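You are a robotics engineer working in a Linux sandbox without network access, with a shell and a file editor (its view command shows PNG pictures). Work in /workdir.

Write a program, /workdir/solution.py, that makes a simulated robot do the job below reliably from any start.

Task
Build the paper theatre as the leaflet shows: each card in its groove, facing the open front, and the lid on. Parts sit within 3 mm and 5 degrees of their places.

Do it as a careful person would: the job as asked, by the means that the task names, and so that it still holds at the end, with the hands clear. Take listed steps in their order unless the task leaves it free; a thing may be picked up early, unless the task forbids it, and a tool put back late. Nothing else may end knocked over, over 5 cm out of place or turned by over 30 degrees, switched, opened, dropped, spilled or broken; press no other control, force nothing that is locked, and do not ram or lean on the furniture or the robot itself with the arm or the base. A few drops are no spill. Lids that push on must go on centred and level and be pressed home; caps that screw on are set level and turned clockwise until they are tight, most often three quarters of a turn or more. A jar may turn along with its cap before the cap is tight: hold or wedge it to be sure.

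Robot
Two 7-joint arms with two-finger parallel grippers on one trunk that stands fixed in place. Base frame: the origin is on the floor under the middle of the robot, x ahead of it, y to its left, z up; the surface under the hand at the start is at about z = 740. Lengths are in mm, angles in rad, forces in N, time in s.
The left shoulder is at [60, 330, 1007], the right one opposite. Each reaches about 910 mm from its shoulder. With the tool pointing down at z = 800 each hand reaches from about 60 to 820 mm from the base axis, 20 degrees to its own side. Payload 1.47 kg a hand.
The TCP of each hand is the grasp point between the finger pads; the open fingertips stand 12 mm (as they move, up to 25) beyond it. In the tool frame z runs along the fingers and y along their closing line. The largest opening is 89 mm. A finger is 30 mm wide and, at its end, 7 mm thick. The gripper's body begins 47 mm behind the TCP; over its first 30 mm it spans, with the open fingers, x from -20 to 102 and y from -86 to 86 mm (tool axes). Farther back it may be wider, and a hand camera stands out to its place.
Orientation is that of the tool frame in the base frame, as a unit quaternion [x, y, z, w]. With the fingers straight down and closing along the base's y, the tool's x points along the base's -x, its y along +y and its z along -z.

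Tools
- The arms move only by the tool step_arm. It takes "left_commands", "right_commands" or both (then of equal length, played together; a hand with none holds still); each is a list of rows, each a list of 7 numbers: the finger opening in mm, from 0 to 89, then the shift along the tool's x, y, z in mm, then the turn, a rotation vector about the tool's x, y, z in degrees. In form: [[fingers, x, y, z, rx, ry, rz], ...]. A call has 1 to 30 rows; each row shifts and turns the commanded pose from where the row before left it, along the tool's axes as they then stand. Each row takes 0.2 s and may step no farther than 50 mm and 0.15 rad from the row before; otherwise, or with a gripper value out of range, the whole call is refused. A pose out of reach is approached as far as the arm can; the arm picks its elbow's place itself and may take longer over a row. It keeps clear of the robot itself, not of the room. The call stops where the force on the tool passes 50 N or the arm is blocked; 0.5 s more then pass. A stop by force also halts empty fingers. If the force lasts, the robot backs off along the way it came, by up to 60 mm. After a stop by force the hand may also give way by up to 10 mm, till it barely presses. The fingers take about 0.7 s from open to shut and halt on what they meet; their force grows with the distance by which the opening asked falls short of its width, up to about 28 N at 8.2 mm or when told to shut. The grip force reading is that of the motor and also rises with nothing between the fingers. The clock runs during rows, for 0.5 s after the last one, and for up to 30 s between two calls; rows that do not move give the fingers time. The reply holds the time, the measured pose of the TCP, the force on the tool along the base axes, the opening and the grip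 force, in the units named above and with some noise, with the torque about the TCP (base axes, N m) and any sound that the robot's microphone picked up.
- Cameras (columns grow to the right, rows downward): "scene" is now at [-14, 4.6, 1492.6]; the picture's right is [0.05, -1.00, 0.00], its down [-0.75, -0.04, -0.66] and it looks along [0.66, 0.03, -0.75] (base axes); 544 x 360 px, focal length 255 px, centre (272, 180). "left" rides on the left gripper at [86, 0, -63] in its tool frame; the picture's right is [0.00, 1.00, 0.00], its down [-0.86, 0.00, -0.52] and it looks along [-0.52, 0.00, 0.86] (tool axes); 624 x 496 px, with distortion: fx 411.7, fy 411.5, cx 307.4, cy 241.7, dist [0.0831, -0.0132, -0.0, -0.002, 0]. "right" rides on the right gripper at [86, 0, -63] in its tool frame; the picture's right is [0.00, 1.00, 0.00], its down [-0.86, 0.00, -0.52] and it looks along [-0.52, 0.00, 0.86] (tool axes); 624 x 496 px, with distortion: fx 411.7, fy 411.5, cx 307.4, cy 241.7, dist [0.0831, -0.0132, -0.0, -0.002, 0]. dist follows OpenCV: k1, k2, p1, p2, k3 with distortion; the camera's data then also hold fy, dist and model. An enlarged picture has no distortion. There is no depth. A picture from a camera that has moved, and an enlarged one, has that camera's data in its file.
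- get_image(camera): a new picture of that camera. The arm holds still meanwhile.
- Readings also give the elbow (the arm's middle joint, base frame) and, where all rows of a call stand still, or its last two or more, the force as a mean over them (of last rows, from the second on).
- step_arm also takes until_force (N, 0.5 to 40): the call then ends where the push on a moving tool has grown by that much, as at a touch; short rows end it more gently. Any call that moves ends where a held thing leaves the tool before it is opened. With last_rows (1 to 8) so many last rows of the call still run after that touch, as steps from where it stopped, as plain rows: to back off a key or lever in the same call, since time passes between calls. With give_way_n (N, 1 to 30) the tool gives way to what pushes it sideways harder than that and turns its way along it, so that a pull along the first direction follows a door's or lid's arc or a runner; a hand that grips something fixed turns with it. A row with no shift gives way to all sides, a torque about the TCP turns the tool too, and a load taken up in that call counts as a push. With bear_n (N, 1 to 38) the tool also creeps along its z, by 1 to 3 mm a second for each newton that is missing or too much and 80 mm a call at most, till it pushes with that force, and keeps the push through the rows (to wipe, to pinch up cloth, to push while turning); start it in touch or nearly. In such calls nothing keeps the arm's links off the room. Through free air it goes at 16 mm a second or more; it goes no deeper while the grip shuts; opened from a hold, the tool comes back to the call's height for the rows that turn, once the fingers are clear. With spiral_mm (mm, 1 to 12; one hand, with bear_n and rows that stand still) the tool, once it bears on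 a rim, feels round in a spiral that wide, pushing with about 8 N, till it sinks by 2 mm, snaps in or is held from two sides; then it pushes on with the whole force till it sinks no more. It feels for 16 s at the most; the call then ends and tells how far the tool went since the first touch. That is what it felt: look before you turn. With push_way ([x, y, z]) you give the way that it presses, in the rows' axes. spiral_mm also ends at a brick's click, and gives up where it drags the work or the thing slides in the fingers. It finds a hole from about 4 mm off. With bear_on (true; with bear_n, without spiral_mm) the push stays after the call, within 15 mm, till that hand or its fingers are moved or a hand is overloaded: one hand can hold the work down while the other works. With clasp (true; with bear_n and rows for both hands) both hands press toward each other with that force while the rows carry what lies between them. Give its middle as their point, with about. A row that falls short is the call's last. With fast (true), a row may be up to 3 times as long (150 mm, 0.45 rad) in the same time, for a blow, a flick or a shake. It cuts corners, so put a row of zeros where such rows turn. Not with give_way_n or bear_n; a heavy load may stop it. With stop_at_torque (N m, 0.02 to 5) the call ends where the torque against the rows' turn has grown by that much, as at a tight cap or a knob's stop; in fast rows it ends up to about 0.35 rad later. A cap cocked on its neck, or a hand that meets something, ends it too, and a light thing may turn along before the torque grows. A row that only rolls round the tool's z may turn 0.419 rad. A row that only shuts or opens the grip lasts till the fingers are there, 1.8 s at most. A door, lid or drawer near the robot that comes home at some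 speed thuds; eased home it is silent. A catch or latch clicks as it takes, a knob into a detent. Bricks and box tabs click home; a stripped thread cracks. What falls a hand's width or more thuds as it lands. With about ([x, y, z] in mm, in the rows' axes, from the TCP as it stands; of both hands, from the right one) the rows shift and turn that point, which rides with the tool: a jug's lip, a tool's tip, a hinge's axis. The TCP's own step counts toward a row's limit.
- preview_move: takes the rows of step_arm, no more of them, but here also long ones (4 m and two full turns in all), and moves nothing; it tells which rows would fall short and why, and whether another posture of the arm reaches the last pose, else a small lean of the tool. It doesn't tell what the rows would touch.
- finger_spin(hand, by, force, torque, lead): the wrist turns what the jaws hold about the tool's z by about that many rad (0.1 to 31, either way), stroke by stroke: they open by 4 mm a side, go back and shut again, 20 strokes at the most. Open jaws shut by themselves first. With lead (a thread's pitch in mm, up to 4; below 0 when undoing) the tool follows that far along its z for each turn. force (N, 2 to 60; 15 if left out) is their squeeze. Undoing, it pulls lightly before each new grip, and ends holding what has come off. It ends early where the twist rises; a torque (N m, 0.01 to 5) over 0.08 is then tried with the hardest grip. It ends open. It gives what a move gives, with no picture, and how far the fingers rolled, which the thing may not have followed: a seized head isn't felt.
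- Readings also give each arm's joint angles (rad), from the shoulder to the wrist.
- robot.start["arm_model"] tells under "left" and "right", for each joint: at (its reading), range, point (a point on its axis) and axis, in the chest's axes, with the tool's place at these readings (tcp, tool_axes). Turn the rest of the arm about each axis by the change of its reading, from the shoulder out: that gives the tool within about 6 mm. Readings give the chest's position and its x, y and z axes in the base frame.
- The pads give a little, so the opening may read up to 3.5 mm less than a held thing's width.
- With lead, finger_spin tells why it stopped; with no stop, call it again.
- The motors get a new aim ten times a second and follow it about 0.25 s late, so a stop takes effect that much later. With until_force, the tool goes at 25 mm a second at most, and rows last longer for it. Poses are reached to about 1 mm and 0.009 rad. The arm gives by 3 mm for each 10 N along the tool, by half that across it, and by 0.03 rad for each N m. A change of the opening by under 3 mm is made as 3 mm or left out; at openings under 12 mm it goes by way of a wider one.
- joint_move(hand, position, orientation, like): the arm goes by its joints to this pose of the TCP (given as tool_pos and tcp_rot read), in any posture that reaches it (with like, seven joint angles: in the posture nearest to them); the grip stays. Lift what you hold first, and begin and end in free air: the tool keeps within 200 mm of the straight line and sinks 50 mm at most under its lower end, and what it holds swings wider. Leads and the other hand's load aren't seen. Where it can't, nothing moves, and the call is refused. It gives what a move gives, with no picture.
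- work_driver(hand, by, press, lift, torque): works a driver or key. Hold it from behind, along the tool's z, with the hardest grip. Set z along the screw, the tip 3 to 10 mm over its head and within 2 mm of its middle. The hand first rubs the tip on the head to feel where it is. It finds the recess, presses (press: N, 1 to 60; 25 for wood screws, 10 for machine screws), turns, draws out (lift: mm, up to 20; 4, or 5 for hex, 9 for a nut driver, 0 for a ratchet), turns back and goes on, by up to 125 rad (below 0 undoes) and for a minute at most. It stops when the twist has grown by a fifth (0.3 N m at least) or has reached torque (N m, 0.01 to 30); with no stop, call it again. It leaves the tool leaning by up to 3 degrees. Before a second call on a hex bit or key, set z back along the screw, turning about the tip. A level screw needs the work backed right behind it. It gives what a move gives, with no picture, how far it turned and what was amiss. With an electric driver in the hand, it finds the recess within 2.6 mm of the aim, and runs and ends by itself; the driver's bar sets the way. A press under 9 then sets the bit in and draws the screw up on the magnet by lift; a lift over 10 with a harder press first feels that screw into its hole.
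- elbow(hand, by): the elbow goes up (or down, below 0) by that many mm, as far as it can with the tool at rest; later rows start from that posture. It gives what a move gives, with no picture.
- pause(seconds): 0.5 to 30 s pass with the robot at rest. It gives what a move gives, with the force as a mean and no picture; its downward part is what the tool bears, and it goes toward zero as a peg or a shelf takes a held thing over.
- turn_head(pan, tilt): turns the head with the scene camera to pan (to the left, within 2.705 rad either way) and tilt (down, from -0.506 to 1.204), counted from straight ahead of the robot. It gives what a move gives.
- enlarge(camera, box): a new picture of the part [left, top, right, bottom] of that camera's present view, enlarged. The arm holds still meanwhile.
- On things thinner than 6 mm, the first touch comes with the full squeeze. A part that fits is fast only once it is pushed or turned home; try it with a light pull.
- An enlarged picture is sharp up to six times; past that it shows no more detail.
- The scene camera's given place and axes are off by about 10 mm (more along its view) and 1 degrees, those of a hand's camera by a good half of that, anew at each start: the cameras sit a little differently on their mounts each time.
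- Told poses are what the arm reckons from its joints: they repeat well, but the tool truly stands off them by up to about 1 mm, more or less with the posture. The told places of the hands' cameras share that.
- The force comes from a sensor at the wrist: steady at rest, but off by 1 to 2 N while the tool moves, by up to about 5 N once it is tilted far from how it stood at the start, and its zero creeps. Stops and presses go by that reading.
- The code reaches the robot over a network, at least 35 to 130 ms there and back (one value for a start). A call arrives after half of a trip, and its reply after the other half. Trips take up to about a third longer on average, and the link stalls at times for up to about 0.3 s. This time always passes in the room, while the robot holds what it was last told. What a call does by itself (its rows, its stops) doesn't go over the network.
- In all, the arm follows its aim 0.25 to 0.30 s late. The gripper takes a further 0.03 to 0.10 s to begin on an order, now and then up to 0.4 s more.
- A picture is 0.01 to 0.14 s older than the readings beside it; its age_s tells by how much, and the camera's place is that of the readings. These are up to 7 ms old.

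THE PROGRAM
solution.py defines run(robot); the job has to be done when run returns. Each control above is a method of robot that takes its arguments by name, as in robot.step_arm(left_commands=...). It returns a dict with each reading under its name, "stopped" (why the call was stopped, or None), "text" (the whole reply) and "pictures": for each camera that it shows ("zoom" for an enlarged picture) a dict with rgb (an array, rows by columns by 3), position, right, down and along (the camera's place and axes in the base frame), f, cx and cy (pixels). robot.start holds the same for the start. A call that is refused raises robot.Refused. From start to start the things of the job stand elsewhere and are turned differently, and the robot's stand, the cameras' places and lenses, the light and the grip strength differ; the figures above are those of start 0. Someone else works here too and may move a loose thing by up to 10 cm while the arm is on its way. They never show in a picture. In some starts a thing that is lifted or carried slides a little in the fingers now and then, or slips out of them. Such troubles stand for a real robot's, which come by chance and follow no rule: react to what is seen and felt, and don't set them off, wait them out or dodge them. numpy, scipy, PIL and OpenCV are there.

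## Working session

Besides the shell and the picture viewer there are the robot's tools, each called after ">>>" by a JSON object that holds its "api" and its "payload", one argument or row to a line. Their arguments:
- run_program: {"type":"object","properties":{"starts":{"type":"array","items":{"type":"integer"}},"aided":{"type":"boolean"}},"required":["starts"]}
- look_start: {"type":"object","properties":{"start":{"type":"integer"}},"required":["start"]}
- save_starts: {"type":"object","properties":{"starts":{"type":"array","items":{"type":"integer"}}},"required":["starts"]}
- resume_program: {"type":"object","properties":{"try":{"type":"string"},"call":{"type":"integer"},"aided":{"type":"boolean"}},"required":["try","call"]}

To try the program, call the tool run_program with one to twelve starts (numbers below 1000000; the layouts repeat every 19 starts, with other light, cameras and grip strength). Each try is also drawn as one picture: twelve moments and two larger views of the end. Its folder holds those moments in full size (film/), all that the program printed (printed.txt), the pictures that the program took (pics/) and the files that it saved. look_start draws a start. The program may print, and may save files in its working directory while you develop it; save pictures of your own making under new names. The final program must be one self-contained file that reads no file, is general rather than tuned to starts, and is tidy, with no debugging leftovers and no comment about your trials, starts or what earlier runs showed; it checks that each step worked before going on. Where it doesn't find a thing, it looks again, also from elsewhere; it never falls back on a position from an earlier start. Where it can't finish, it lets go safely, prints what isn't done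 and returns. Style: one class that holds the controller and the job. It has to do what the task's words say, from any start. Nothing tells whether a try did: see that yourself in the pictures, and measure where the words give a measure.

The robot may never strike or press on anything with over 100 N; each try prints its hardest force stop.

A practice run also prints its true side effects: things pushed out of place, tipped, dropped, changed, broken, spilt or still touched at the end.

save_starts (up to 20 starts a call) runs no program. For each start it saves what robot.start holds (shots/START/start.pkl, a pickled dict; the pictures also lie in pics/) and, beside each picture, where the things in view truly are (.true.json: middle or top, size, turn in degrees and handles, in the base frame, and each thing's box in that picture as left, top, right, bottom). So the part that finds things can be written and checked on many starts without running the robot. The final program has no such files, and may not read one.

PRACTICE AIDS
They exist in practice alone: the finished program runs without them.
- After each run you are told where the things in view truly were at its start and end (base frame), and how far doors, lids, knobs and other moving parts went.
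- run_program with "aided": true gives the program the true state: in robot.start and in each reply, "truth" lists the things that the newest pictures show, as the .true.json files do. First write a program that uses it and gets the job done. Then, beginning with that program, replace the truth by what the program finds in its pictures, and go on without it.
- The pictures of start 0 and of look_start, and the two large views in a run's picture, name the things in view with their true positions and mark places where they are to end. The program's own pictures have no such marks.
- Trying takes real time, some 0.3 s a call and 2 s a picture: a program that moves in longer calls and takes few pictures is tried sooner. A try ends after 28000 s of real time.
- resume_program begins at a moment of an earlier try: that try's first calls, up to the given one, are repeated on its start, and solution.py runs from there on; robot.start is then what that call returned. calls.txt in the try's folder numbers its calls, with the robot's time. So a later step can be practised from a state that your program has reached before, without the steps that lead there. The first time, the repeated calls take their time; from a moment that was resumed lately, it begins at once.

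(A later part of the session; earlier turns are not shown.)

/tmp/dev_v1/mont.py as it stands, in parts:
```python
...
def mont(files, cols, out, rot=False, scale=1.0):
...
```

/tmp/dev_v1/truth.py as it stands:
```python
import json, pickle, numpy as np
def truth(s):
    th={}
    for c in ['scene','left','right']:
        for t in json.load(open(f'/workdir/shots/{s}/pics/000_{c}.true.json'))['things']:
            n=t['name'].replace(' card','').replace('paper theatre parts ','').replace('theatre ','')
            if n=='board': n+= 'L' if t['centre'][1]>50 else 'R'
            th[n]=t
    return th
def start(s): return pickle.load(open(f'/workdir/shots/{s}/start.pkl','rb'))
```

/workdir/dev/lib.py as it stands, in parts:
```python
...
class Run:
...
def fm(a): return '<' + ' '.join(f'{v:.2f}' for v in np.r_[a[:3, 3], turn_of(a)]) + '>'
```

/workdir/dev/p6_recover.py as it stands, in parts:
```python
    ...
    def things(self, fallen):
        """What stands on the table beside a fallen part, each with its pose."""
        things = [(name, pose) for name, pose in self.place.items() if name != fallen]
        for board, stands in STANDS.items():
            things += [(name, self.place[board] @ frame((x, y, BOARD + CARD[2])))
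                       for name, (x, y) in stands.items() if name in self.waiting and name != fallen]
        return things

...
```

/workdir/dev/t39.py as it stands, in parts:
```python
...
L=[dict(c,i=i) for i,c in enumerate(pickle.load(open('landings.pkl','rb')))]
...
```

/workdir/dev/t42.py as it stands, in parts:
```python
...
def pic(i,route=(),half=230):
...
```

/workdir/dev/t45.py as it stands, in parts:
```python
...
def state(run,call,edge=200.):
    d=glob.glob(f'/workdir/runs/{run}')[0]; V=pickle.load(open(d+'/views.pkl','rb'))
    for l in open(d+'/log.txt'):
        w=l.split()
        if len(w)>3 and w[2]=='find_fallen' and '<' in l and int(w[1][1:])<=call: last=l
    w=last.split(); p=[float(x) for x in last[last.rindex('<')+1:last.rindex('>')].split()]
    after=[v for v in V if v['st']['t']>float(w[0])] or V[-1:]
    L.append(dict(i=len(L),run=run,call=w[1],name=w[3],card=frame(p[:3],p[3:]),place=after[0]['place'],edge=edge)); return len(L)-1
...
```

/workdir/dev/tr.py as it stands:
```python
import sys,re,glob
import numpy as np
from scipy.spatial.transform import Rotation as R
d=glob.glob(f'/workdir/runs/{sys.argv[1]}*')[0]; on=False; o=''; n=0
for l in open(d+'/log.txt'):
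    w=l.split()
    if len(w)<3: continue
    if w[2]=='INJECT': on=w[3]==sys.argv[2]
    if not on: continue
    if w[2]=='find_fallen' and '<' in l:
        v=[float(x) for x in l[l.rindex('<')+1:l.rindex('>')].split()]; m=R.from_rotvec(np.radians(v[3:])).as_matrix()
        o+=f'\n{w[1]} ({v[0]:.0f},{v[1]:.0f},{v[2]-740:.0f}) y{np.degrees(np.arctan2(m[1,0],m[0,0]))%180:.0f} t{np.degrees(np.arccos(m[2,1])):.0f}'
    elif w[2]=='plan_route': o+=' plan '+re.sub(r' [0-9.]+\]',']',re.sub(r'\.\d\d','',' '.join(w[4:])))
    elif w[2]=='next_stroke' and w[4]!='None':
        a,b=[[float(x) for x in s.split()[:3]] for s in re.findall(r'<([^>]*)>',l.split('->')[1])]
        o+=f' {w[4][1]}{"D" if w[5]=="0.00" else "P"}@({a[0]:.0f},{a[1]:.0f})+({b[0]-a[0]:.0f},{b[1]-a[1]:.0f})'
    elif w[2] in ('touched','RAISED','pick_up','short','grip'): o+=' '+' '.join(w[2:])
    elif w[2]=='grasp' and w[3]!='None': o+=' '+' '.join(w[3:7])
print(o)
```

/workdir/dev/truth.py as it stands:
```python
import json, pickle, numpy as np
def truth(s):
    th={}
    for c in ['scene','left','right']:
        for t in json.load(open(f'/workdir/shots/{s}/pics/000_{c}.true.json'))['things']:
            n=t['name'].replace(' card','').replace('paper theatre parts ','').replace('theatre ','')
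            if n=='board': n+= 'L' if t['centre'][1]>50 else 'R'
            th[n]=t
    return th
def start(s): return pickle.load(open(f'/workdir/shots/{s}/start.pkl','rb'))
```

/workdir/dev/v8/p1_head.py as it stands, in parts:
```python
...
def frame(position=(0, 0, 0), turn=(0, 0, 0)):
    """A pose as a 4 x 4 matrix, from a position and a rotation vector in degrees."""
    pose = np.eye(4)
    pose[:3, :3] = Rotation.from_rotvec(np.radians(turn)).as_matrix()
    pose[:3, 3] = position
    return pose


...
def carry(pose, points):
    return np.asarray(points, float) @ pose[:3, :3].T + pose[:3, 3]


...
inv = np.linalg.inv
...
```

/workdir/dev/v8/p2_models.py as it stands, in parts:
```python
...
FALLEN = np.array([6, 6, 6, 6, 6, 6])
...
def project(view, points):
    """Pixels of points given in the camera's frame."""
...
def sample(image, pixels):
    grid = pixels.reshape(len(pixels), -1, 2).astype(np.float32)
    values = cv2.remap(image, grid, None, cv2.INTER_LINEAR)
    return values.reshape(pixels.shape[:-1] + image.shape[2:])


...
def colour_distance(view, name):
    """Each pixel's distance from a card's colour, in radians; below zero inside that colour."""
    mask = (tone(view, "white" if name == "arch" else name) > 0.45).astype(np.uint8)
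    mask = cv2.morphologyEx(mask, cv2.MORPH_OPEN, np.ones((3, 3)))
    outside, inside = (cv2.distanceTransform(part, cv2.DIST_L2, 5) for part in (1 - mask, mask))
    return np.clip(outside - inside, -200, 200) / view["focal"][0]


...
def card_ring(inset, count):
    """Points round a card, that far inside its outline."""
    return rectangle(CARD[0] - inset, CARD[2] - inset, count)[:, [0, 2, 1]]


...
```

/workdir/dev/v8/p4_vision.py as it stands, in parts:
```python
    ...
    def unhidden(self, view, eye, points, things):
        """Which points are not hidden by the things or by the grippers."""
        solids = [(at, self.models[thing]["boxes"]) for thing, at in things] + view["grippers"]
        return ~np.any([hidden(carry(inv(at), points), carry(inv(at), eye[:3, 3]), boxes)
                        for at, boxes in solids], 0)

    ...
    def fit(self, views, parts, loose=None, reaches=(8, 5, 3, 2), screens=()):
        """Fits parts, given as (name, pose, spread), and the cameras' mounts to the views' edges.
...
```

View /workdir/dev/m.png

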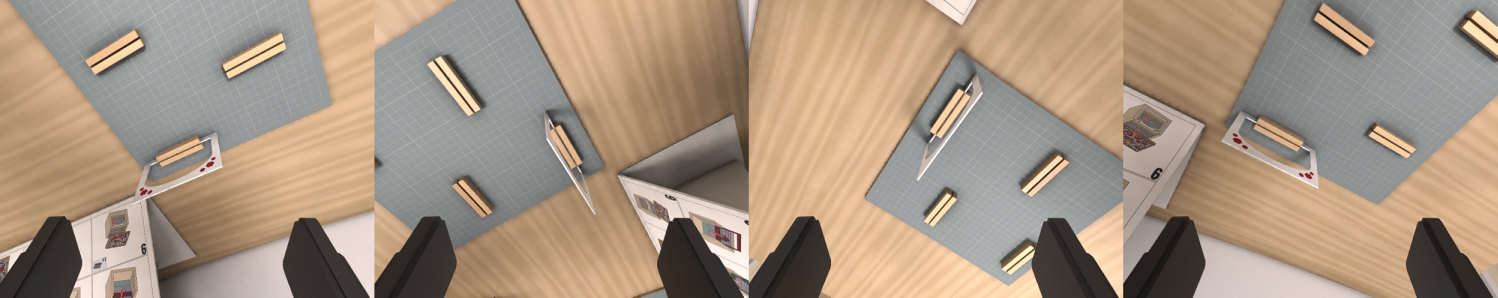

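```bash
cd /workdir/dev; cat > t48.py <<'E'
from lib import *
r=Run('085_start368'); t=r.t
def vs(t0,t1): return [r(i) for i,l in enumerate(r.log) if t0<=l['st']['t']<=t1 and l['hand']!='scene']
def P(*v): return frame(v[:3],v[3:])
t.waiting=['arch']
for (t0,t1),cands in (((620,641),[P(772.57,301.14,790.83,2.70,-2.89,-91.63)]),((620,656.3),[P(772.57,301.14,790.83,2.70,-2.89,-91.63),P(820.65,154.35,805.99,-65.97,71.43,70.93)]),((660,695),[P(772.57,301.14,790.83,2.70,-2.89,-91.63),P(818.11,160.77,805.95,-67.45,69.64,68.93)]),((582,611.2),[P(856.04,-18.35,884.50,-66.38,-73.19,-75.39)])):
    views=vs(t0,t1); print(len(views))
    for c in cands:
        out=[]
        for inset in (4,-7,22):
            pts=carry(c,card_ring(inset,10)); h=[]
            for v in views:
                eye=t.eye(v); sh=pts[t.unhidden(v,eye,pts,t.things('arch'))]
                if len(sh): h+=list(sample(colour_distance(v,'arch'),project(v,carry(inv(eye),sh)))<(0.005 if inset==4 else 0))
            out.append(round(float(np.mean(h)),2))
        (p,),(s,),_=t.fit(views,[('arch',c,FALLEN)],reaches=(10,7,5,3,2),screens=t.things('arch'))
        print(fm(c),out,round(s,2))
print(t.place['big set'][:3,3],t.place['small set'][:3,3])
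E
python3 t48.py; sed -n 1,40p t38.py
```

```text
3
<772.57 301.14 790.83 2.70 -2.89 -91.63> [1.0, 0.06, 0.06] 0.93
7
<772.57 301.14 790.83 2.70 -2.89 -91.63> [0.99, 0.04, 0.03] 0.88
<820.65 154.35 805.99 -65.97 71.43 70.93> [0.99, 0.45, 0.63] 0.48
7
<772.57 301.14 790.83 2.70 -2.89 -91.63> [0.96, 0.08, 0.04] 0.93
<818.11 160.77 805.95 -67.45 69.64 68.93> [1.0, 0.21, 0.32] 0.59
7
<856.04 -18.35 884.50 -66.38 -73.19 -75.39> [0.98, 0.23, 0.25] 0.55
[666.24095802 374.69055495 740.        ] [ 615.58007612 -216.75769567  740.        ]
# collect landing cases: first find_fallen after every drop
from lib import *
E=pickle.load(open('edges.pkl','rb')); C=[]
for f in sorted(glob.glob('/workdir/runs/0*/log.txt')):
    run=f.split('/')[-2]
    if run[:3] not in('036','038','049','050','051','063','067','070','074','079','080'): continue
    lines=open(f).read().splitlines(); L=None; new=True
    for l in lines:
        w=l.split()
        if len(w)<4: continue
        if w[2]=='pick_up' and w[-1]=='True' or w[2]=='card_is_seated' and w[-1]=='True': new=True
        if w[2]=='find_fallen' and '<' in l and new:
            new=False
            if L is None: L=pickle.load(open(f'/workdir/runs/{run}/views.pkl','rb'))
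            after=[v for v in L if v['st']['t']>float(w[0])] or L[-1:]
            p=[float(x) for x in l[l.rindex('<')+1:-1].split()]
            edge=None
            if '070'+run[3:] in E:
                t=offline(); P=[]
                for h in SIDE:
                    q=E['070'+run[3:]][h]; t.mount=q['mount']; P.append(t.table_edge(mk(t,dict(q,pic=dict(q['pic'],rgb=cv2.imdecode(q['pic']['rgb'],1)))),SIDE[h]))
                edge=np.median(np.vstack(P)[:,0])
            if len(after[0]['place'])==4: C.append(dict(run=run,call=w[1],name=w[3],card=frame(p[:3],p[3:]),place=after[0]['place'],edge=edge or 200.))
pickle.dump(C,open('landings.pkl','wb')); print(len(C))
```

```bash
cd /workdir/dev; python3 tr.py 085_start356 fence | cut -c1-400; cd /workdir/runs/085_start356*; awk '/INJECT fence/{p=1} p' log.txt | cut -c1-230 | grep -v 'locate view' | head -60; tail -5 printed.txt
```

```text
#390 (596,-155,12) y81 t9 plan [[655 -164]] rP@(535,-133)+(64,-11) touched False -4.34 40.00
#404 (596,-155,11) y81 t9 rD@(555,-204)+(59,-10) touched True -0.54 0.00
#423 (650,-164,19) y81 t9 left o18 d14 b120.0 short -0.10 grip left 0.00 -> 4.80 pick_up -> True grip right 0.00 -> 1.20 grip left 30.00 -> 30.00 grip right 19.20 -> 18.80
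848.2 #375 INJECT fence 5/13 [568.50 -102.30 970.10]
855.9 #380 seated fence [0.94 0.10] <-0.00 -33.08 52.45 -0.03 0.23 0.01>
855.9 #380 card_is_seated fence -> False
872.9 #390 search_views -> [0.96 <595.96 -155.17 751.54 -70.43 70.68 -83.41>]
872.9 #390 refined [0.94 0.99 1.00 0.78] [<-0.11 -0.49 -0.25 0.06 -0.06 -0.02> <0.94 -0.81 -0.07 0.02 0.04 -0.02> <-6.26 -7.05 0.01 0.02 -0.00 -0.15> <-2.04 -3.30 -0.10 -0.05 0.03 0.27>]
872.9 #390 find_fallen fence -> <595.96 -155.17 751.54 65.94 65.71 56.52>
872.9 #390   true [596.00 -155.00 751.00] -99.00 92 found [595.96 -155.17 751.54] 80.59 9.10
872.9 #390 grasp None
872.9 #390 next_stroke -> None
872.9 #390 plan_route -> [[655.16 -164.98 751.54]]
872.9 #390 next_stroke -> [right 40.00 <534.95 -133.23 770.44 -14.06 -176.45 -0.37> <599.08 -143.83 770.44 -14.06 -176.45 -0.37>]
884.5 #392 touched False -4.34 40.00
908.0 #404 search_views -> [0.94 <595.95 -155.10 751.41 -81.10 -58.79 68.26>]
908.0 #404 refined [0.94 0.98 1.00 0.92] [<-0.02 -0.14 -0.25 0.03 0.02 -0.05> <0.05 -0.07 -0.16 0.03 0.04 -0.04> <-5.49 -4.01 -0.01 0.00 0.00 0.08> <-0.22 -0.26 -0.31 0.01 0.01 -0.06>]
908.0 #404 find_fallen fence -> <595.95 -155.10 751.41 58.79 -81.11 -68.29>
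908.0 #404   true [596.00 -155.00 751.00] -99.00 92 found [595.95 -155.10 751.41] -99.41 9.29
908.0 #404 grasp None
908.0 #404 next_stroke -> [right 0.00 <554.54 -204.49 784.54 14.76 179.39 -0.00> <613.73 -214.30 784.54 14.76 179.39 -0.00>]
   STOP #406 step_arm: stopped in row 23 (right hand): the force on the tool changed by as much as F [-0.2, -0.4, 0.2] [0.1, -0.1, 1.4] T [0.06, -0.03, 0.0] [0.02, 0.01, 0.0] gap 20.0 0.0
919.2 #407 touched True -0.54 0.00
924.8 #409 dragged [-1.60 1.70 13.50]
952.0 #423 search_views -> [0.92 <650.47 -164.23 758.68 -73.90 -70.33 55.05>]
952.0 #423 refined [1.00 0.87 0.98 0.93] [<-0.06 0.38 -0.07 -0.01 0.03 -0.32> <2.49 -1.62 0.51 -0.01 0.03 0.31> <-5.78 -4.13 -0.03 -0.01 0.01 0.10> <0.09 -0.14 -0.37 0.07 0.01 -0.04>]
952.0 #423 find_fallen fence -> <650.47 -164.23 758.68 74.45 -78.24 -76.80>
952.0 #423   true [651.00 -164.00 759.00] -98.00 96 found [650.47 -164.23 758.68] -98.50 9.10
956.5 #425 grasp left o18 d14 b120.0 <-65.94 12.57 -0.00 21.17 88.18 -21.17>
967.6 #429 short -0.10
969.1 #431 raised [[fence card [651.00 -166.00 759.00] 96]]
970.9 #432 grip left 0.00 -> 4.80
981.2 #435 lifted 1.60
984.4 #436 pick_up -> True
993.9 #440 faces fence [[-0.49 [180 0 0]] [-0.25 [0 0 180]] [-0.25 [0 0 0]] [1.00 [0 180 0]]]
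993.9 #440 read_faces -> <6.50 0.35 69.98 -0.88 -84.16 2.25>
993.9 #440 hand over 0 [95.85 173.83 84.15 6.17]
1011.2 #446 grip right 0.00 -> 1.20
1011.2 #446 both [0.40 -0.70 0.20] [-0.60 -0.30 0.70]
1012.9 #447 grip left 30.00 -> 30.00
1022.2 #450 hand_over -> <0.00 -0.00 50.00 180.00 -0.00 -0.00>
1024.6 #453 sight fence [0.58 0.78] <-1.33 -33.24 179.73 -0.41 4.34 -0.80> <-2.52 1.50 48.37 179.84 0.06 0.18> <450.51 29.09 740.07 0.06 -0.06 -90.29>
1026.6 #456 sight fence [0.55 0.75] <-1.27 -33.18 182.32 -0.38 4.36 -0.84> <-2.41 1.65 48.48 179.95 0.13 0.31> <450.35 28.88 740.06 0.04 -0.09 -90.30>
1028.6 #459 sight fence [0.55 0.89] <-1.33 -34.15 184.96 -0.36 4.40 -0.78> <-2.33 1.12 48.49 179.96 0.05 0.37> <450.61 28.81 740.09 0.02 -0.08 -90.30>
1030.6 #462 sight fence [0.58 0.86] <-1.37 -34.06 187.75 -0.36 4.37 -0.79> <-2.37 1.29 48.59 179.95 0.08 0.31> <450.31 28.92 739.99 0.02 -0.07 -90.32>
1032.7 #465 sight fence [0.55 0.74] <-1.41 -34.16 190.83 -0.41 4.41 -0.72> <-2.25 1.60 48.34 179.90 -0.07 0.38> <450.32 28.85 739.96 0.02 -0.08 -90.29>
1034.7 #468 sight fence [0.57 0.85] <-1.15 -34.18 193.87 -0.37 4.45 -0.68> <-2.40 1.24 48.41 179.91 -0.03 0.45> <450.31 28.84 740.04 0.00 -0.05 -90.35>
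1036.7 #471 sight fence [0.57 0.86] <-1.44 -33.97 197.65 -0.34 4.49 -0.70> <-2.29 1.02 48.60 179.94 -0.05 0.50> <450.42 28.73 739.97 -0.01 -0.06 -90.33>
1038.7 #474 sight fence [0.56 0.86] <-1.41 -34.04 200.59 -0.35 4.45 -0.65> <-2.05 1.15 48.25 179.92 -0.06 0.44> <450.37 28.57 739.94 -0.02 -0.04 -90.37>
1054.8 #479 faces fence [[-0.50 [0 0 0]] [-0.25 [0 180 0]] [-0.25 [180 0 0]] [1.00 [0 0 180]]]
1054.8 #479 read_faces -> <-0.39 -0.11 49.59 -179.79 0.41 -0.15>
1057.5 #482 sight fence [0.55 0.75] <0.05 -34.46 180.36 -0.54 4.14 -0.67> <-2.03 1.63 48.41 179.84 0.08 0.32> <450.05 28.79 739.92 0.00 -0.07 -90.27>
1059.5 #485 sight fence [0.56 0.85] <-0.05 -34.43 182.11 -0.52 4.19 -0.71> <-2.20 1.28 48.37 179.86 0.13 0.43> <450.21 29.00 740.02 0.02 -0.07 -90.26>
1061.5 #488 sight fence [0.55 0.84] <-0.05 -34.55 185.09 -0.53 4.29 -0.66> <-1.96 1.31 48.15 179.84 0.08 0.53> <450.33 28.73 739.94 -0.02 -0.07 -90.28>
1063.6 #491 sight fence [0.56 0.86] <-0.06 -34.48 187.85 -0.50 4.23 -0.65> <-2.21 1.23 48.54 179.87 0.07 0.44> <450.23 28.82 739.90 -0.02 -0.07 -90.29>
1065.5 #494 sight fence [0.57 0.74] <-0.08 -34.41 191.49 -0.52 4.27 -0.58> <-1.97 1.59 48.12 179.82 -0.03 0.51> <450.13 28.71 739.95 -0.04 -0.05 -90.29>
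1067.5 #497 sight fence [0.56 0.77] <-0.12 -34.36 194.23 -0.50 4.25 -0.64> <-2.19 1.39 48.24 179.85 0.06 0.45> <450.02 28.75 739.91 -0.04 -0.07 -90.29>
1069.5 #500 sight fence [0.57 0.86] <-0.15 -34.45 197.03 -0.52 4.30 -0.65> <-2.04 1.01 48.30 179.85 0.04 0.55> <450.44 28.62 739.95 -0.02 -0.07 -90.26>
1071.5 #503 sight fence [0.56 0.88] <-0.16 -34.50 200.90 -0.53 4.28 -0.64> <-2.08 1.11 48.43 179.93 0.06 0.42> <450.39 28.87 739.97 0.01 -0.07 -90.29>
1087.6 #508 faces fence [[0.00 [0 0 0]] [-0.25 [0 180 0]] [1.00 [180 0 0]] [-0.25 [0 0 180]]]
1087.6 #508 read_faces -> <-0.22 -0.29 49.72 -179.65 0.35 -0.34>
1090.2 #511 sight fence [0.55 0.85] <-0.24 -34.57 180.58 -0.62 4.12 -0.46> <-2.23 1.17 48.39 179.87 0.22 0.42> <450.23 28.93 739.95 0.03 -0.09 -90.25>
1092.1 #514 sight fence [0.54 0.88] <-0.22 -34.74 182.57 -0.59 4.17 -0.33> <-1.97 1.22 48.15 179.87 0.10 0.48> <450.26 28.71 739.95 -0.01 -0.08 -90.29>
Trying again, as the fence could not be lined up with the case.
Trying again, as the fence could not be lined up with the case.
Trying again, as the fence could not be lined up with the case.
Trying again, as the fence could not be lined up with the case.
Given up, as the fence card could not be seated. Not in place: fence, arch, lid.
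```

```bash
cd /workdir/dev; python3 - <<'E'
from lib import *
r=Run('085_start356')
ids=[i for i,l in enumerate(r.log) if 935<=l['st']['t']<=1025]; print([(i,r.log[i]['hand'],r.log[i]['st']['t']) for i in ids])
ids=[ids[k] for k in (5,8,-7,-6,-5,-4,-3,-2,-1)]
ims=[cv2.resize(cv2.imdecode(r.log[i]['pic']['rgb'],1)[:,:,::-1].copy(),(500,360)) for i in ids]
mont(ims,3,'m.png',scale=1.0)
E
```

```text
[(140, 'scene', 935.1), (141, 'scene', 935.1), (142, 'scene', 935.1), (143, 'scene', 935.1), (144, 'right', 943.0), (145, 'right', 947.5), (146, 'right', 952.0), (147, 'left', 962.1), (148, 'left', 969.1), (149, 'scene', 987.9), (150, 'scene', 993.9), (151, 'scene', 995.5), (152, 'scene', 1024.6), (153, 'right', 1024.6)]
```

View /workdir/dev/m.png

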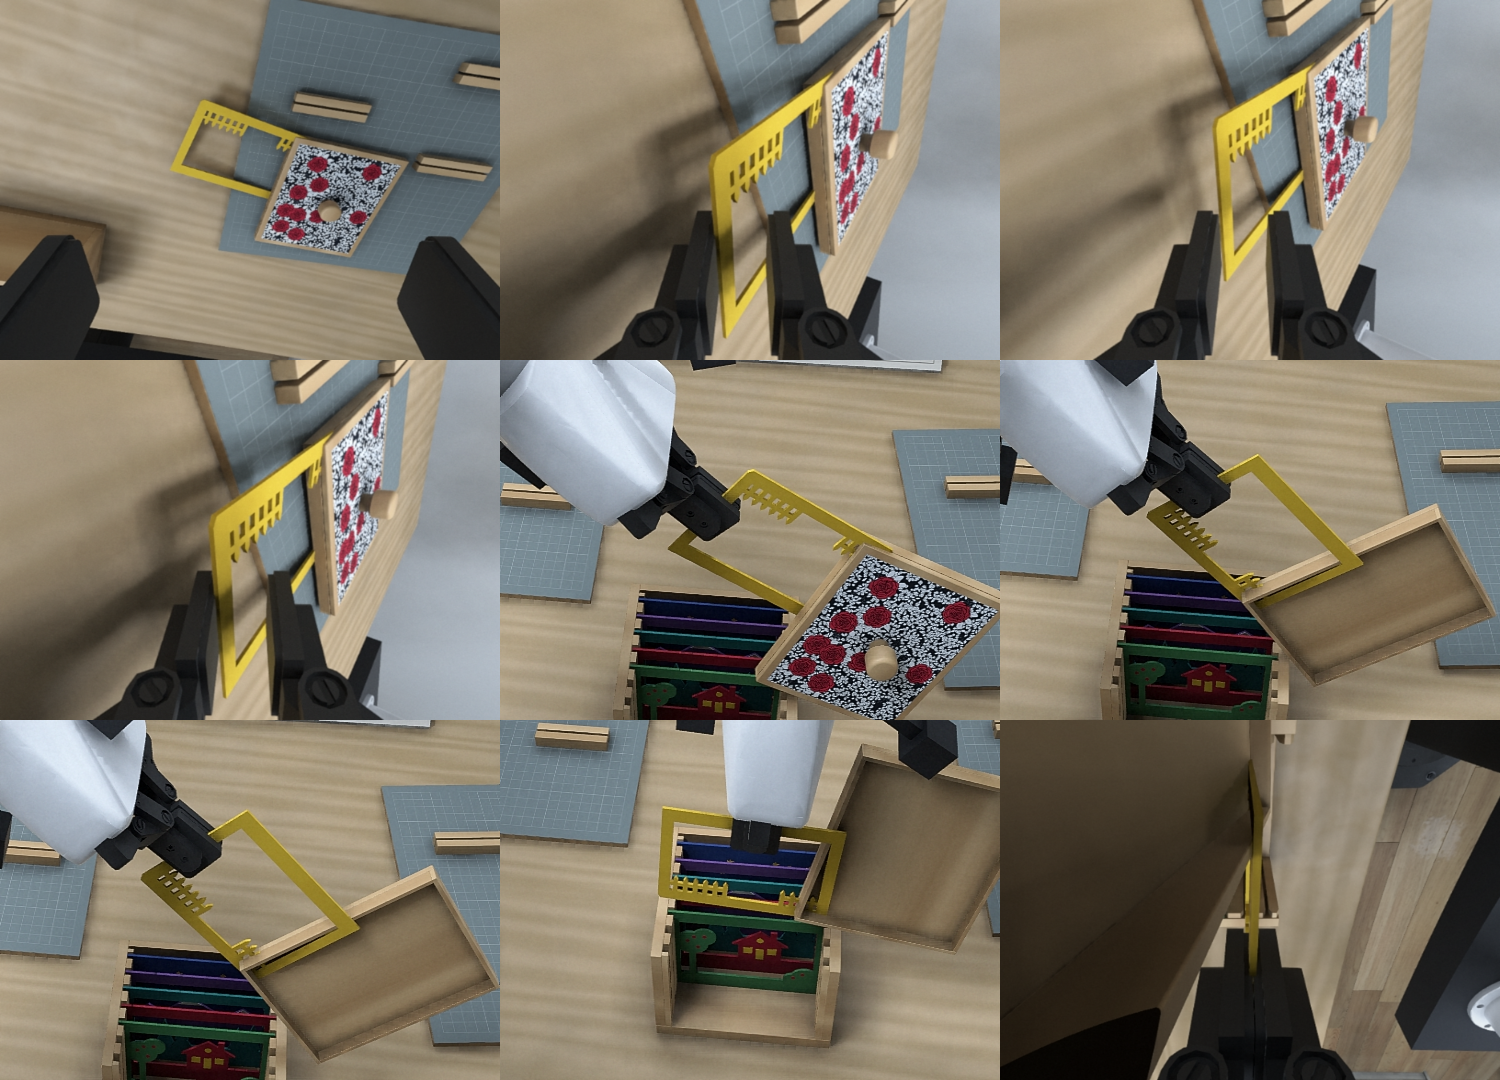

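```bash
cd /workdir/dev; cat t45.py t46.py t39.py; python3 tr.py 085_start361 sky | cut -c1-330;  python3 tr.py 085_start362 sky | cut -c1-300; sed -n '/def work_place/,/def set_out_case/p' p5_job.py
```

```text
from t42 import *
def state(run,call,edge=200.):
    d=glob.glob(f'/workdir/runs/{run}')[0]; V=pickle.load(open(d+'/views.pkl','rb'))
    for l in open(d+'/log.txt'):
        w=l.split()
        if len(w)>3 and w[2]=='find_fallen' and '<' in l and int(w[1][1:])<=call: last=l
    w=last.split(); p=[float(x) for x in last[last.rindex('<')+1:last.rindex('>')].split()]
    after=[v for v in V if v['st']['t']>float(w[0])] or V[-1:]
    L.append(dict(i=len(L),run=run,call=w[1],name=w[3],card=frame(p[:3],p[3:]),place=after[0]['place'],edge=edge)); return len(L)-1
if __name__=='__main__':
    ids=[state(f'080_start{a}',b) for a,b in [(356,500),(356,330),(357,245),(358,198),(346,392),(355,150)]]
    ims=[pic(i,half=215) for i in ids]; print([(i,L[i]['name'],L[i]['card'][:3,3].round()) for i in ids])
    cv2.imwrite('m.png',np.vstack([np.hstack(ims[:3]),np.hstack(ims[3:])]))
from t42 import *
ids=[int(a) for a in sys.argv[1:]]
ims=[pic(i,half=170) for i in ids]
mont(ims,4,'m.png')
from lib import *
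import sys
from multiprocessing import Pool
def setup(c):
    t=offline(); t.place={k:levelled(v,758 if k=='lid' else 740) for k,v in c['place'].items()}; t.waiting=ORDER[ORDER.index(c['name']):]
    for n in ORDER[:ORDER.index(c['name'])]: t.models['case']['boxes'].append(carry(t.seat(n),[-CARD,CARD]))
    t.can_get_to=lambda *a: True; t.table=upright((c['edge'],0,TABLE),0)
    relief=t.relief(c['name'])
    tried=[settled(relief,carry(t.table,(18,y,0)),90) for y in (-100,-50,0,50,100,550)]
    t.edge_places=np.array([card[1,3] for card in tried if t.best_grasp(relief,card,t.sure_holds)]+[600])
    return t,relief
def one(c):
    t,relief=setup(c); card=c['card']; name=c['name']
    s=f"{c['i']:3} {c['run'][:3]}_{c['run'][-3:]}{c['call']:>5} {name:8} {np.round(card[:3,3]-UP*740).astype(int)} y{heading(card[:3,0])%180:.0f} t{np.degrees(np.arccos(card[2,1])):.0f} e{c['edge']:.0f}"
    if t.best_grasp(relief,card,t.sure_holds): return s+' GRASP'
    t0=time.time(); t.visited=[card[:3,3]]; t.route=t.plan_route(relief,name,card,t.sure_holds); s+=f' {time.time()-t0:.0f}s '
    if not t.route: return s+'NONE'
    for p in list(t.route):
        t.route=[p]; k=t.next_stroke(relief,name,card)
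        s+=f" {'?' if not k else 'P' if k[1] else 'D' if card[2,1]>0.9993 else 'T'}({p[0]:.0f},{p[1]:.0f})"; card=settled(relief,p,heading(card[:3,0]))
    return s
L=[dict(c,i=i) for i,c in enumerate(pickle.load(open('landings.pkl','rb')))]
if __name__=='__main__':
    cv2.setNumThreads(0)
    with Pool(2) as p: R=p.map(one,[L[int(i)] for i in sys.argv[1:]] or L,1)
    print(sum('GRASP' in r for r in R),'direct of',len(R))
    for r in R:
        if 'GRASP' not in r: print(r)

#96 (552,-46,4) y76 t3 plan [[621 -63] [656 -58] [755 -84] [762 -131]] rD@(550,12)+(105,-27) touched True 0.07 0.00
#127 (563,-48,4) y75 t3 rD@(577,6)+(93,-25) touched True -0.02 0.00
#144 (564,-48,4) y75 t3 plan [[554 -41] [571 -45] [548 -39]] rP@(621,-83)+(-14,9) touched True 0.66 40.00
#170 (553,-44,3) y75 t3 plan [[562 -51] [574 -49] [626 -64] [655 -60] [765 -90] [771 -132]] rD@(599,1)+(18,2) touched True 0.31 0.00
#195 (568,-42,1) y74 t0 plan [[561 17]] rD@(568,-42)+(-7,60) touched True -0.41 0.00
#212 (564,8,1) y75 t0 lD@(591,-45)+(-2,12) touched True 0.10 0.00
#229 (563,15,1) y75 t0 plan [[560 32]] lD@(597,-17)+(-2,18) touched True 0.02 0.00
#246 (564,24,0) y75 t0 lD@(564,24)+(-2,12) touched True -0.22 0.00
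#263 (563,33,1) y75 t0 plan [[561 44] [615 116] [562 108] [560 120]] lD@(603,22)+(58,77) touched True -0.17 0.00
#281 (609,83,0) y77 t0 lP@(665,39)+(-49,32) touched True 0.36 40.00
#298 (560,102,1) y78 t0 lD@(591,50)+(4,18) touched True -0.20 0.00
#316 (563,110,0) y78 t0 plan [] plan []
#329 (563,110,0) y78 t0 plan [] plan []

#73 (557,12,1) y90 t0 plan [] plan []
    def work_place(self):
        """A bare place that both hands reach well, with a clear way to it from the case."""
        view, start = self.look("scene"), self.place["case"][:3, 3]
        corner, cell = np.array([250.0, -350.0, TABLE]), 5.0
        grid = corner + cell * np.stack(np.mgrid[:130, :160, :1], -1)[:, :, 0]
        wooden = sample(tone(view, "wood"), project(view, carry(inv(self.eye(view)), grid)))
        bare = (cv2.blur(wooden, (5, 5)) > 0.3) | (norm(grid - start, axis=2) < 100)
        room = cell * cv2.distanceTransform(bare.astype(np.uint8), cv2.DIST_L2, 5)

        def cost(spot):
            way = sample(room, (line(start, spot, 12) - corner)[:, 1::-1] / cell)
            there = room[tuple(((spot - corner)[:2] / cell).astype(int))]
            return norm(spot[:2] - (450, 30)) + 8 * max(110 - there, 0) + 4 * max(95 - way.min(), 0)

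        return upright(min(grid[30:70:2, 40:120:2].reshape(-1, 3), key=cost), -90)

    def wall_hold(self, hand, goal):
        """The handiest hold on a wall of the case for carrying it to the goal."""
        case, options = self.place["case"], []
        level, side = CASE_Z - 8, (CASE_X + RIB_X) / 2
        for point, yaw, bother in (((0, (CASE_Y + WALL_Y) / 2, level), 0, 0),
                                   ((side, 12, level), 90, 80), ((-side, 12, level), 90, 80)):
            for flip in (0, 180):
                pose = case @ pointing_down(point, yaw + flip)
                along = pose[:3, 0] * np.sign(pose[:3, 0] @ (pose[:3, 3] - self.arm[hand]["shoulder"]))
                try:
                    hold = inv(case) @ shifted(self.leaned(hand, shifted(pose, UP * 40), along), UP * -40)
                except RuntimeError:
                    continue
                (first, roll), (last, end_roll) = (self.split(hand, at @ hold) for at in (case, goal))
                strain = 10 * max(abs(roll) - 140, abs(end_roll) - 140, 0)
                options.append((bother + strain + 10 * norm(first[3:6]) + abs(last[6] - first[6]) / 2,
                                hold, last[6] - first[6]))
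        if not options:
            raise RuntimeError("the case is out of reach")
        return min(options, key=lambda option: option[0])[1:]

    def carry_case(self, hand, goal):
        case = self.place["case"]
        hold, turn = self.wall_hold(hand, goal)
        self.opening[hand] = 34.0
        self.travel(hand, shifted(case @ hold, UP * 42))
        if self.move(hand, case @ hold, step=5, until=5) and self.grip(hand, 0.0) > 3:
            way = [upright(case[:3, 3] + (goal - case)[:3, 3] * part + UP * 20, yaw_of(case) + turn * part)
                   for part in np.linspace(0, 1, int(abs(turn) / 5) + 12)]
            if self.move(hand, *[pose @ hold for pose in way], step=12):
                self.move(hand, goal @ hold, step=4, until=8)
            self.place["case"] = levelled(self.tool(hand) @ inv(hold))
        self.grip(hand, 34.0)
        self.move(hand, self.tool(hand) @ frame((0, 0, -45)), step=15)
        self.opening[hand] = OPEN

    def set_out_case(self):
```

```bash
cd /workdir/dev; cat t42.py; cat > t49.py <<'E'
from t45 import *
ids=[state(f'085_start{a}',b) for a,b in [(361,100),(361,330),(362,80),(364,470),(366,250),(365,340)]]
ims=[pic(i,half=330) for i in ids]; print([(i,L[i]['name'],L[i]['card'][:3,3].round()) for i in ids])
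mont(ims,3,'m.png',scale=0.5)
E
python3 t49.py
```

```text
from t39 import *
def pic(i,route=(),half=230):
    c=L[i]; t,relief=setup(c); card=c['card']; yaw=heading(card[:3,0])
    im=cv2.applyColorMap(np.clip((relief[0]-735)*6,0,255).astype(np.uint8),cv2.COLORMAP_VIRIDIS); im=cv2.resize(im,None,fx=3,fy=3,interpolation=cv2.INTER_NEAREST)
    px=lambda p:((p[...,1::-1]-PLAN_LOW[::-1])/CELL*3+1.5).astype(np.int32)
    poses=[card]+[settled(relief,np.array([*p[:2],740.]),yaw) for p in route]
    for k,p in enumerate(poses): cv2.polylines(im,[px(carry(p,CARD*[(-1,0,-1),(1,0,-1),(1,0,1),(-1,0,1)]))],True,(0,0,255) if k else (255,255,255),1)
    for s in t.slides(relief,c['name'],card):
        ok=t.press(relief,card,s) is not None
        cv2.circle(im,px(card[:3,3]+s.shift+(0,1.5*(s.opening>0),0)),1,((0,255,0) if s.opening else (255,255,0)) if ok else (0,0,255),-1)
    m=px(poses[0][:3,3]); im=np.pad(im,((300,300),(300,300),(0,0)))[m[1]+300-half:m[1]+300+half,m[0]+300-half:m[0]+300+half][::-1,::-1].copy(); cv2.putText(im,str(i),(5,20),0,0.7,(255,255,255),2); return im
if __name__=='__main__':
    ims=[pic(int(a)) for a in sys.argv[1:]]
    cv2.imwrite('m.png',np.hstack(ims))
[(167, 'sky', array([552., -46., 744.])), (168, 'sky', array([563., 110., 740.])), (169, 'sky', array([557.,  12., 741.])), (170, 'arch', array([665., 181., 745.])), (171, 'fence', array([551., -53., 744.])), (172, 'orchard', array([430., 323., 744.]))]
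```

View /workdir/dev/m.png

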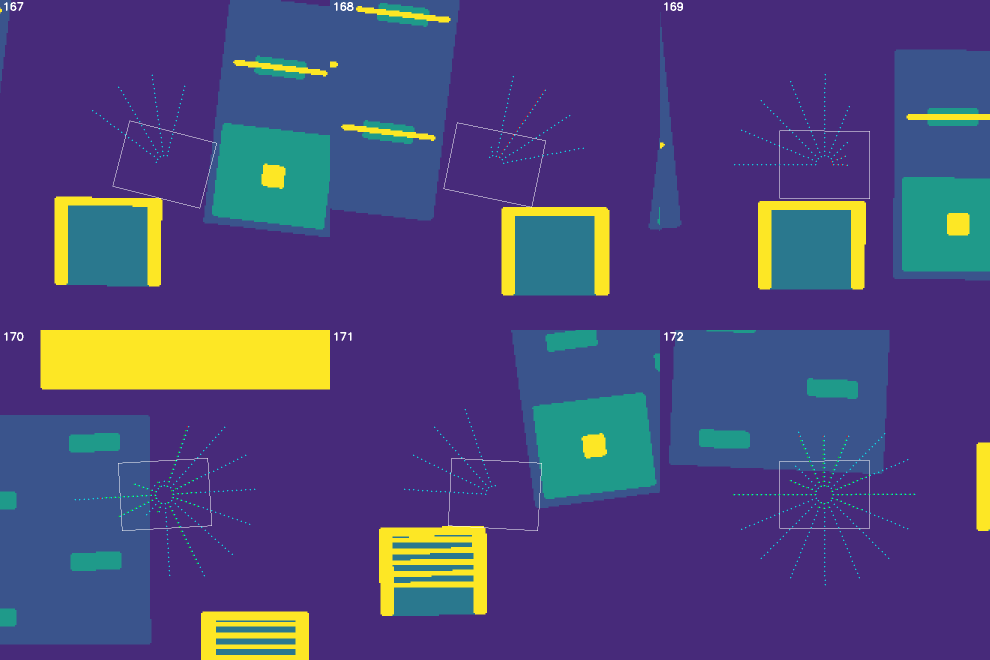

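```bash
cd /workdir/runs/; grep -h -B7 -A4 'STOP #659' 085_start364*/log.txt | cut -c1-250; echo; grep -h -B7 -A4 'STOP #320' 085_start366*/log.txt | cut -c1-250; cd ../dev; python3 tr.py 085_start366 fence | cut -c1-200; python3 st2.py 085 | tail -20
```

```text
1536.7 #654 refined [0.97 0.81 0.80 0.69] [<3.02 -1.39 -0.31 -0.01 0.05 0.34> <3.08 1.08 -0.13 -0.02 -0.02 0.09> <-2.37 -0.73 -0.18 0.02 -0.09 -0.48> <-1.51 1.85 0.04 -0.00 0.04 -0.02>]
1536.7 #654 find_fallen arch -> <561.18 161.18 744.63 51.05 -92.48 -96.74>
1536.7 #654   true [561.00 162.00 745.00] -125.00 89 found [561.18 161.18 744.63] -124.96 2.94
1536.7 #654 grasp None
1536.7 #654 next_stroke -> [left 0.00 <566.34 225.79 773.46 54.07 171.69 -0.00> <590.92 208.60 773.46 54.07 171.69 -0.00>]
   STOP #656 step_arm: stopped in row 24 (left hand): the force on the tool changed by as much as  F [-0.2, 0.4, 0.0] [-0.6, -0.3, -0.6] T [-0.04, -0.05, 0.01] [0.05, -0.11, -0.01] gap 0.0 20.0
1548.2 #657 touched True -2.26 0.00
   STOP #659 step_arm: stopped in row 6 (left hand): the force on the tool passed its limit at 50  F [0.0, -0.1, 0.7] [-0.2, -0.3, -0.8] T [-0.06, -0.06, 0.0] [0.05, -0.06, 0.0] gap 0.0 20.0
1552.2 #660 dragged [-0.60 0.10 0.40]
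1563.2 #664 locate view250:scene case -> [0.97 <447.60 57.60 739.90 -0.08 0.03 -89.58>]
1563.2 #665 locate view251:scene lid -> [1.00 <486.33 -131.63 757.97 0.04 -0.02 -92.40>]
1563.2 #666 locate view252:scene big set -> [0.88 <589.96 344.50 739.62 -0.82 0.28 -100.38>]

679.5 #313   true [551.00 -51.00 744.00] -93.00 91 found [551.01 -53.00 744.19] -93.24 2.97
679.5 #313 grasp None
679.5 #313 next_stroke -> None
695.0 #315 plan_route -> [[618.14 6.94 744.19] [624.91 126.75 740.75] [516.81 178.86 740.75] [408.99 184.95 740.75] [352.34 165.16 740.75] [318.48 94.89 740.75]]
695.0 #315 next_stroke -> [right 0.00 <537.79 3.75 766.71 -179.93 5.08 0.00> <604.92 63.70 766.71 -179.93 5.08 0.00>]
   STOP #317 step_arm: stopped in row 22 (right hand): the force on the tool changed by as much as F [0.0, -0.4, 0.1] [-0.2, 0.8, 0.1] T [0.07, -0.01, 0.01] [-0.08, -0.03, 0.0] gap 88.8 0.0
712.8 #318 touched True -0.31 0.00
   STOP #320 step_arm: stopped in row 22 (right hand): the force on the tool passed its limit at 5 F [-0.2, -0.2, 0.1] [-0.8, -0.3, 3.8] T [0.04, -0.03, 0.0] [-0.09, -0.12, 0.0] gap 88.8 0.0
720.0 #321 dragged [-0.60 -0.40 3.50]
727.3 #324 locate view111:scene case -> [0.92 <449.15 28.60 739.94 0.01 -0.05 -89.04>]
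727.3 #325 locate view112:scene lid -> [1.00 <616.37 -186.64 758.02 0.03 -0.04 -83.06>]
727.3 #326 locate view113:scene big set -> [0.90 <707.95 387.19 739.73 -0.61 0.32 -93.17>]

#242 (551,-53,4) y87 t3 plan [[557 60] [564 180] [444 186] [324 193] [318 91]] rD@(594,-11)+(6,114) touched True 0.04 0.00
#286 (551,-53,4) y87 t3 plan [[600 49] [564 151] [456 203] [349 165] [317 101]] rD@(554,3)+(50,103) touched True -0.35 0.00
#313 (551,-53,4) y87 t3 plan [[618 6] [624 126] [516 178] [408 184] [352 165] [318 94]] rD@(538,4)+(67,60) touched True -0.31 0.00
#333 (595,-10,1) y87 t1 rD@(559,-64)+(22,20) touched True -0.89 0.00
#351 (611,5,1) y86 t1 lP@(606,-74)+(9,125) touched True 0.86 40.00
#370 (620,127,1) y86 t1 lP@(682,104)+(-107,51) touched True 0.46 40.00
#390 (530,147,1) y100 t1 lD@(578,110)+(-6,35) touched True -0.80 0.00
#407 (529,166,1) y100 t1 lP@(570,101)+(-11,20) touched True 0.61 40.00
#425 (524,184,1) y99 t0 lP@(585,207)+(-117,-19) touched True 0.66 40.00
#443 (407,165,1) y99 t1 lP@(468,188)+(-58,-10) touched True 0.46 40.00
#460 (352,155,1) y99 t1 lD@(319,105)+(3,12) touched True 0.14 0.00
#478 (355,164,1) y99 t1 plan [[319 142] [328 88] [318 47]] lP@(415,193)+(-41,-23) touched True 0.36 40.00
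#498 (315,154,2) y99 t0 lP@(286,229)+(7,-15) touched True 0.36 40.00
#516 (318,142,1) y99 t0 left o18 d10 b90.0 short -0.58 grip left 0.00 -> 9.60 pick_up -> True grip right 0.00 -> 1.20 grip left 30.00 -> 30.00 grip left 0.00 -> 1.20 grip right 30.00 -> 30.00 grip lef
   D orch 1 0 102 63 3 -1 [0, 0, 0] STOP 364#318 BAD
   D sky 3 3 18 16 0 0 [-1, 1, 4]  361#195 
   D arch 3 5 30 10 2 -2 [-1, 0, 0] STOP 364#673 BAD
   D arch 3 5 78 19 1 -2 [-2, -1, 3]  364#523 BAD
   D fenc 3 4 90 61 2 0 [-1, 0, 4] STOP 366#333 
   D sky 3 4 96 1 0 0 [-2, 0, 5]  361#144 BAD
   D sky 3 4 108 11 0 0 [0, 0, 0]  361#127 BAD
   D fenc 3 4 114 0 0 0 [0, 0, 0]  366#286 BAD
   D fenc 3 4 114 0 0 0 [0, 0, 0]  366#313 BAD
   D arch 4 5 54 19 0 -2 [-2, -3, 5]  364#540 BAD
   D orch 4 4 120 1 0 0 [0, 0, 0]  364#210 BAD
   D orch 4 4 120 0 0 0 [0, 0, 0]  365#359 BAD
   D fenc 9 11 60 55 0 1 [-2, 2, 14]  356#423 
   D cott 9 16 78 0 1 0 [0, 0, 0]  360#187 BAD
   D fenc 10 13 12 11 0 0 [1, 2, 5]  348#502 
   D fenc 11 14 12 4 1 -1 [-1, 1, 5]  348#483 
   D sky 11 16 42 43 0 0 [0, -3, 5]  348#104 
   D sky 15 18 24 19 2 2 [-4, 2, 7]  367#119 
P 54 of 55
   P orch 4 4 23 11 3 0 [3, 0, 6]  364#227 BAD/workdir/dev/st2.py:15: DeprecationWarning: Arrays of 2-dimensional vectors are deprecated. Use arrays of 3-dimensional vectors instead. (deprecated in NumPy 2.0)
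  rows.append((cur['k'],card['name'][:4],round(card['tilt']),round(card['p'][2]-740),round(L),round(got@s/L),round(abs(np.cross(s/L,got))),round((new['yaw']-card['yaw']+90)%180-90),cur['F'],cur.get('stop',''),d[-3:]+w[1]))
```

```bash
cd /workdir/dev; mkdir -p v9; cp p[1-7]_[a-z]*.py v9/; cat ed.py; cat dbg2.py | head -60; python3 - <<'E'
from truth import truth
import numpy as np
for s in range(400,419):
    t=truth(s); print(s,{k:(np.round(v['centre'][:2]).astype(int).tolist(),round(v['yaw'])) for k,v in t.items() if k in('lid','case','orchard','pine','fence')}, [k for k in t][:0])
print(list(t))
E
grep -h -A3 'grip left 0.00 -> [5-9]\.\|grip left 0.00 -> 1[0-3]\.' ../runs/085_start360*/log.txt | head -8 | cut -c1-200
```

```text
def sub(f,a,b):
    s=open(f).read(); assert s.count(a)==1,(f,a,s.count(a)); open(f,'w').write(s.replace(a,b))
def between(f,a,b,new):
    s=open(f).read(); i=s.index(a); j=s.index(b,i) if b else len(s); open(f,'w').write(s[:i]+new+s[j:])

_n0 = Theatre.note
def _n1(self, *a):
    if a[0] == 'grasp' and a[1]:
        h, x = a[1]; a = ('grasp', h, f'o{x.opening} d{x.depth} b{x.scoop}', x.pose)
    if a[0] == 'raised':
        self.look(a[1]); a = ('raised', [(th['name'], th['centre'], th['tilt']) for th in self.state.get('truth') or [] if 'card' in th['name'] and th['tilt'] > 3])
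    _n0(self, *a)
Theatre.note = _n1

_pu = Theatre.pick_up
def _pu2(self, name, card, hand, hold):
    _pu(self, name, card, hand, hold); self.note('pick_up', '->', self.holds(hand))
Theatre.pick_up = _pu2
_play = Theatre.play
def _play2(self, *a, **k):
    if self.state['t'] > globals().get('CAP', 1e9): raise LookupError('time cap')
    return _play(self, *a, **k)
Theatre.play = _play2
400 {'case': ([598, 101], -139), 'pine': ([642, 431], -84), 'orchard': ([488, 416], -84), 'fence': ([621, -157], -90), 'lid': ([478, -165], -90)} []
401 {'case': ([648, 136], -84), 'pine': ([672, 542], -83), 'orchard': ([519, 523], -83), 'fence': ([678, -43], -81), 'lid': ([550, -83], -173)} []
402 {'case': ([615, 78], -67), 'pine': ([654, 437], -88), 'orchard': ([499, 431], -88), 'fence': ([631, -125], -92), 'lid': ([487, -129], -92)} []
403 {'case': ([640, 72], 116), 'pine': ([657, 449], -92), 'orchard': ([502, 456], -92), 'fence': ([660, -144], -97), 'lid': ([516, -136], -97)} []
404 {'case': ([712, 101], 119), 'pine': ([747, 455], -93), 'orchard': ([592, 464], -93), 'fence': ([758, -149], -83), 'lid': ([617, -178], -83)} []
405 {'case': ([608, 122], 88), 'pine': ([642, 453], -90), 'orchard': ([487, 452], -90), 'fence': ([656, -156], -90), 'lid': ([512, -166], -90)} []
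406 {'case': ([649, 111], -41), 'pine': ([698, 445], -91), 'orchard': ([543, 448], -91), 'fence': ([690, -164], -101), 'lid': ([547, -146], -101)} []
407 {'case': ([589, 114], -29), 'pine': ([635, 429], -88), 'orchard': ([480, 423], -88), 'fence': ([668, -157], -97), 'lid': ([524, -148], -97)} []
408 {'case': ([650, 60], 3), 'pine': ([615, 419], -80), 'orchard': ([463, 392], -80), 'fence': ([606, -133], -68), 'lid': ([468, -212], -64)} []
409 {'case': ([688, 86], 98), 'pine': ([682, 402], -88), 'orchard': ([527, 397], -88), 'fence': ([686, -183], -93), 'lid': ([522, -187], -66)} []
410 {'case': ([579, 79], -93), 'pine': ([628, 426], -85), 'orchard': ([474, 413], -85), 'fence': ([672, -121], -90), 'lid': ([529, -130], -90)} []
411 {'case': ([606, 139], -87), 'pine': ([658, 553], -93), 'orchard': ([503, 560], -93), 'fence': ([655, -55], -89), 'lid': ([509, -51], -104)} []
412 {'case': ([707, 52], 20), 'pine': ([700, 399], -91), 'orchard': ([545, 401], -91), 'fence': ([720, -207], -97), 'lid': ([577, -199], -97)} []
413 {'case': ([706, 27], -24), 'pine': ([755, 352], -91), 'orchard': ([600, 354], -91), 'fence': ([726, -228], -84), 'lid': ([594, -263], -176)} []
414 {'case': ([666, 2], 69), 'pine': ([681, 373], -85), 'orchard': ([527, 360], -85), 'fence': ([657, -205], -78), 'lid': ([519, -246], -78)} []
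415 {'case': ([649, 115], 148), 'pine': ([648, 450], -91), 'orchard': ([493, 452], -91), 'fence': ([673, -124], -92), 'lid': ([529, -130], -92)} []
416 {'case': ([626, 99], 125), 'pine': ([640, 445], -88), 'orchard': ([485, 441], -88), 'fence': ([662, -124], -92), 'lid': ([518, -130], -92)} []
417 {'case': ([621, 55], 66), 'pine': ([657, 410], -90), 'orchard': ([502, 410], -90), 'fence': ([671, -189], -104), 'lid': ([529, -164], -104)} []
418 {'case': ([691, 50], -29), 'pine': ([704, 380], -97), 'orchard': ([550, 399], -97), 'fence': ([680, -196], -97), 'lid': ([536, -189], -97)} []
['case', 'sky', 'mountain', 'pine', 'cottage', 'orchard', 'fence', 'arch', 'lid', 'boardR']
53.4 #23 grip left 0.00 -> 5.90
67.9 #27 grip left 34.00 -> 33.90
71.8 #30 locate view10:left case -> [0.98 <450.17 30.59 739.90 -0.12 -0.08 -90.15>]
77.8 #32 locate view11:left case -> [0.95 <450.38 30.29 740.09 -0.04 -0.27 -90.11>]
```

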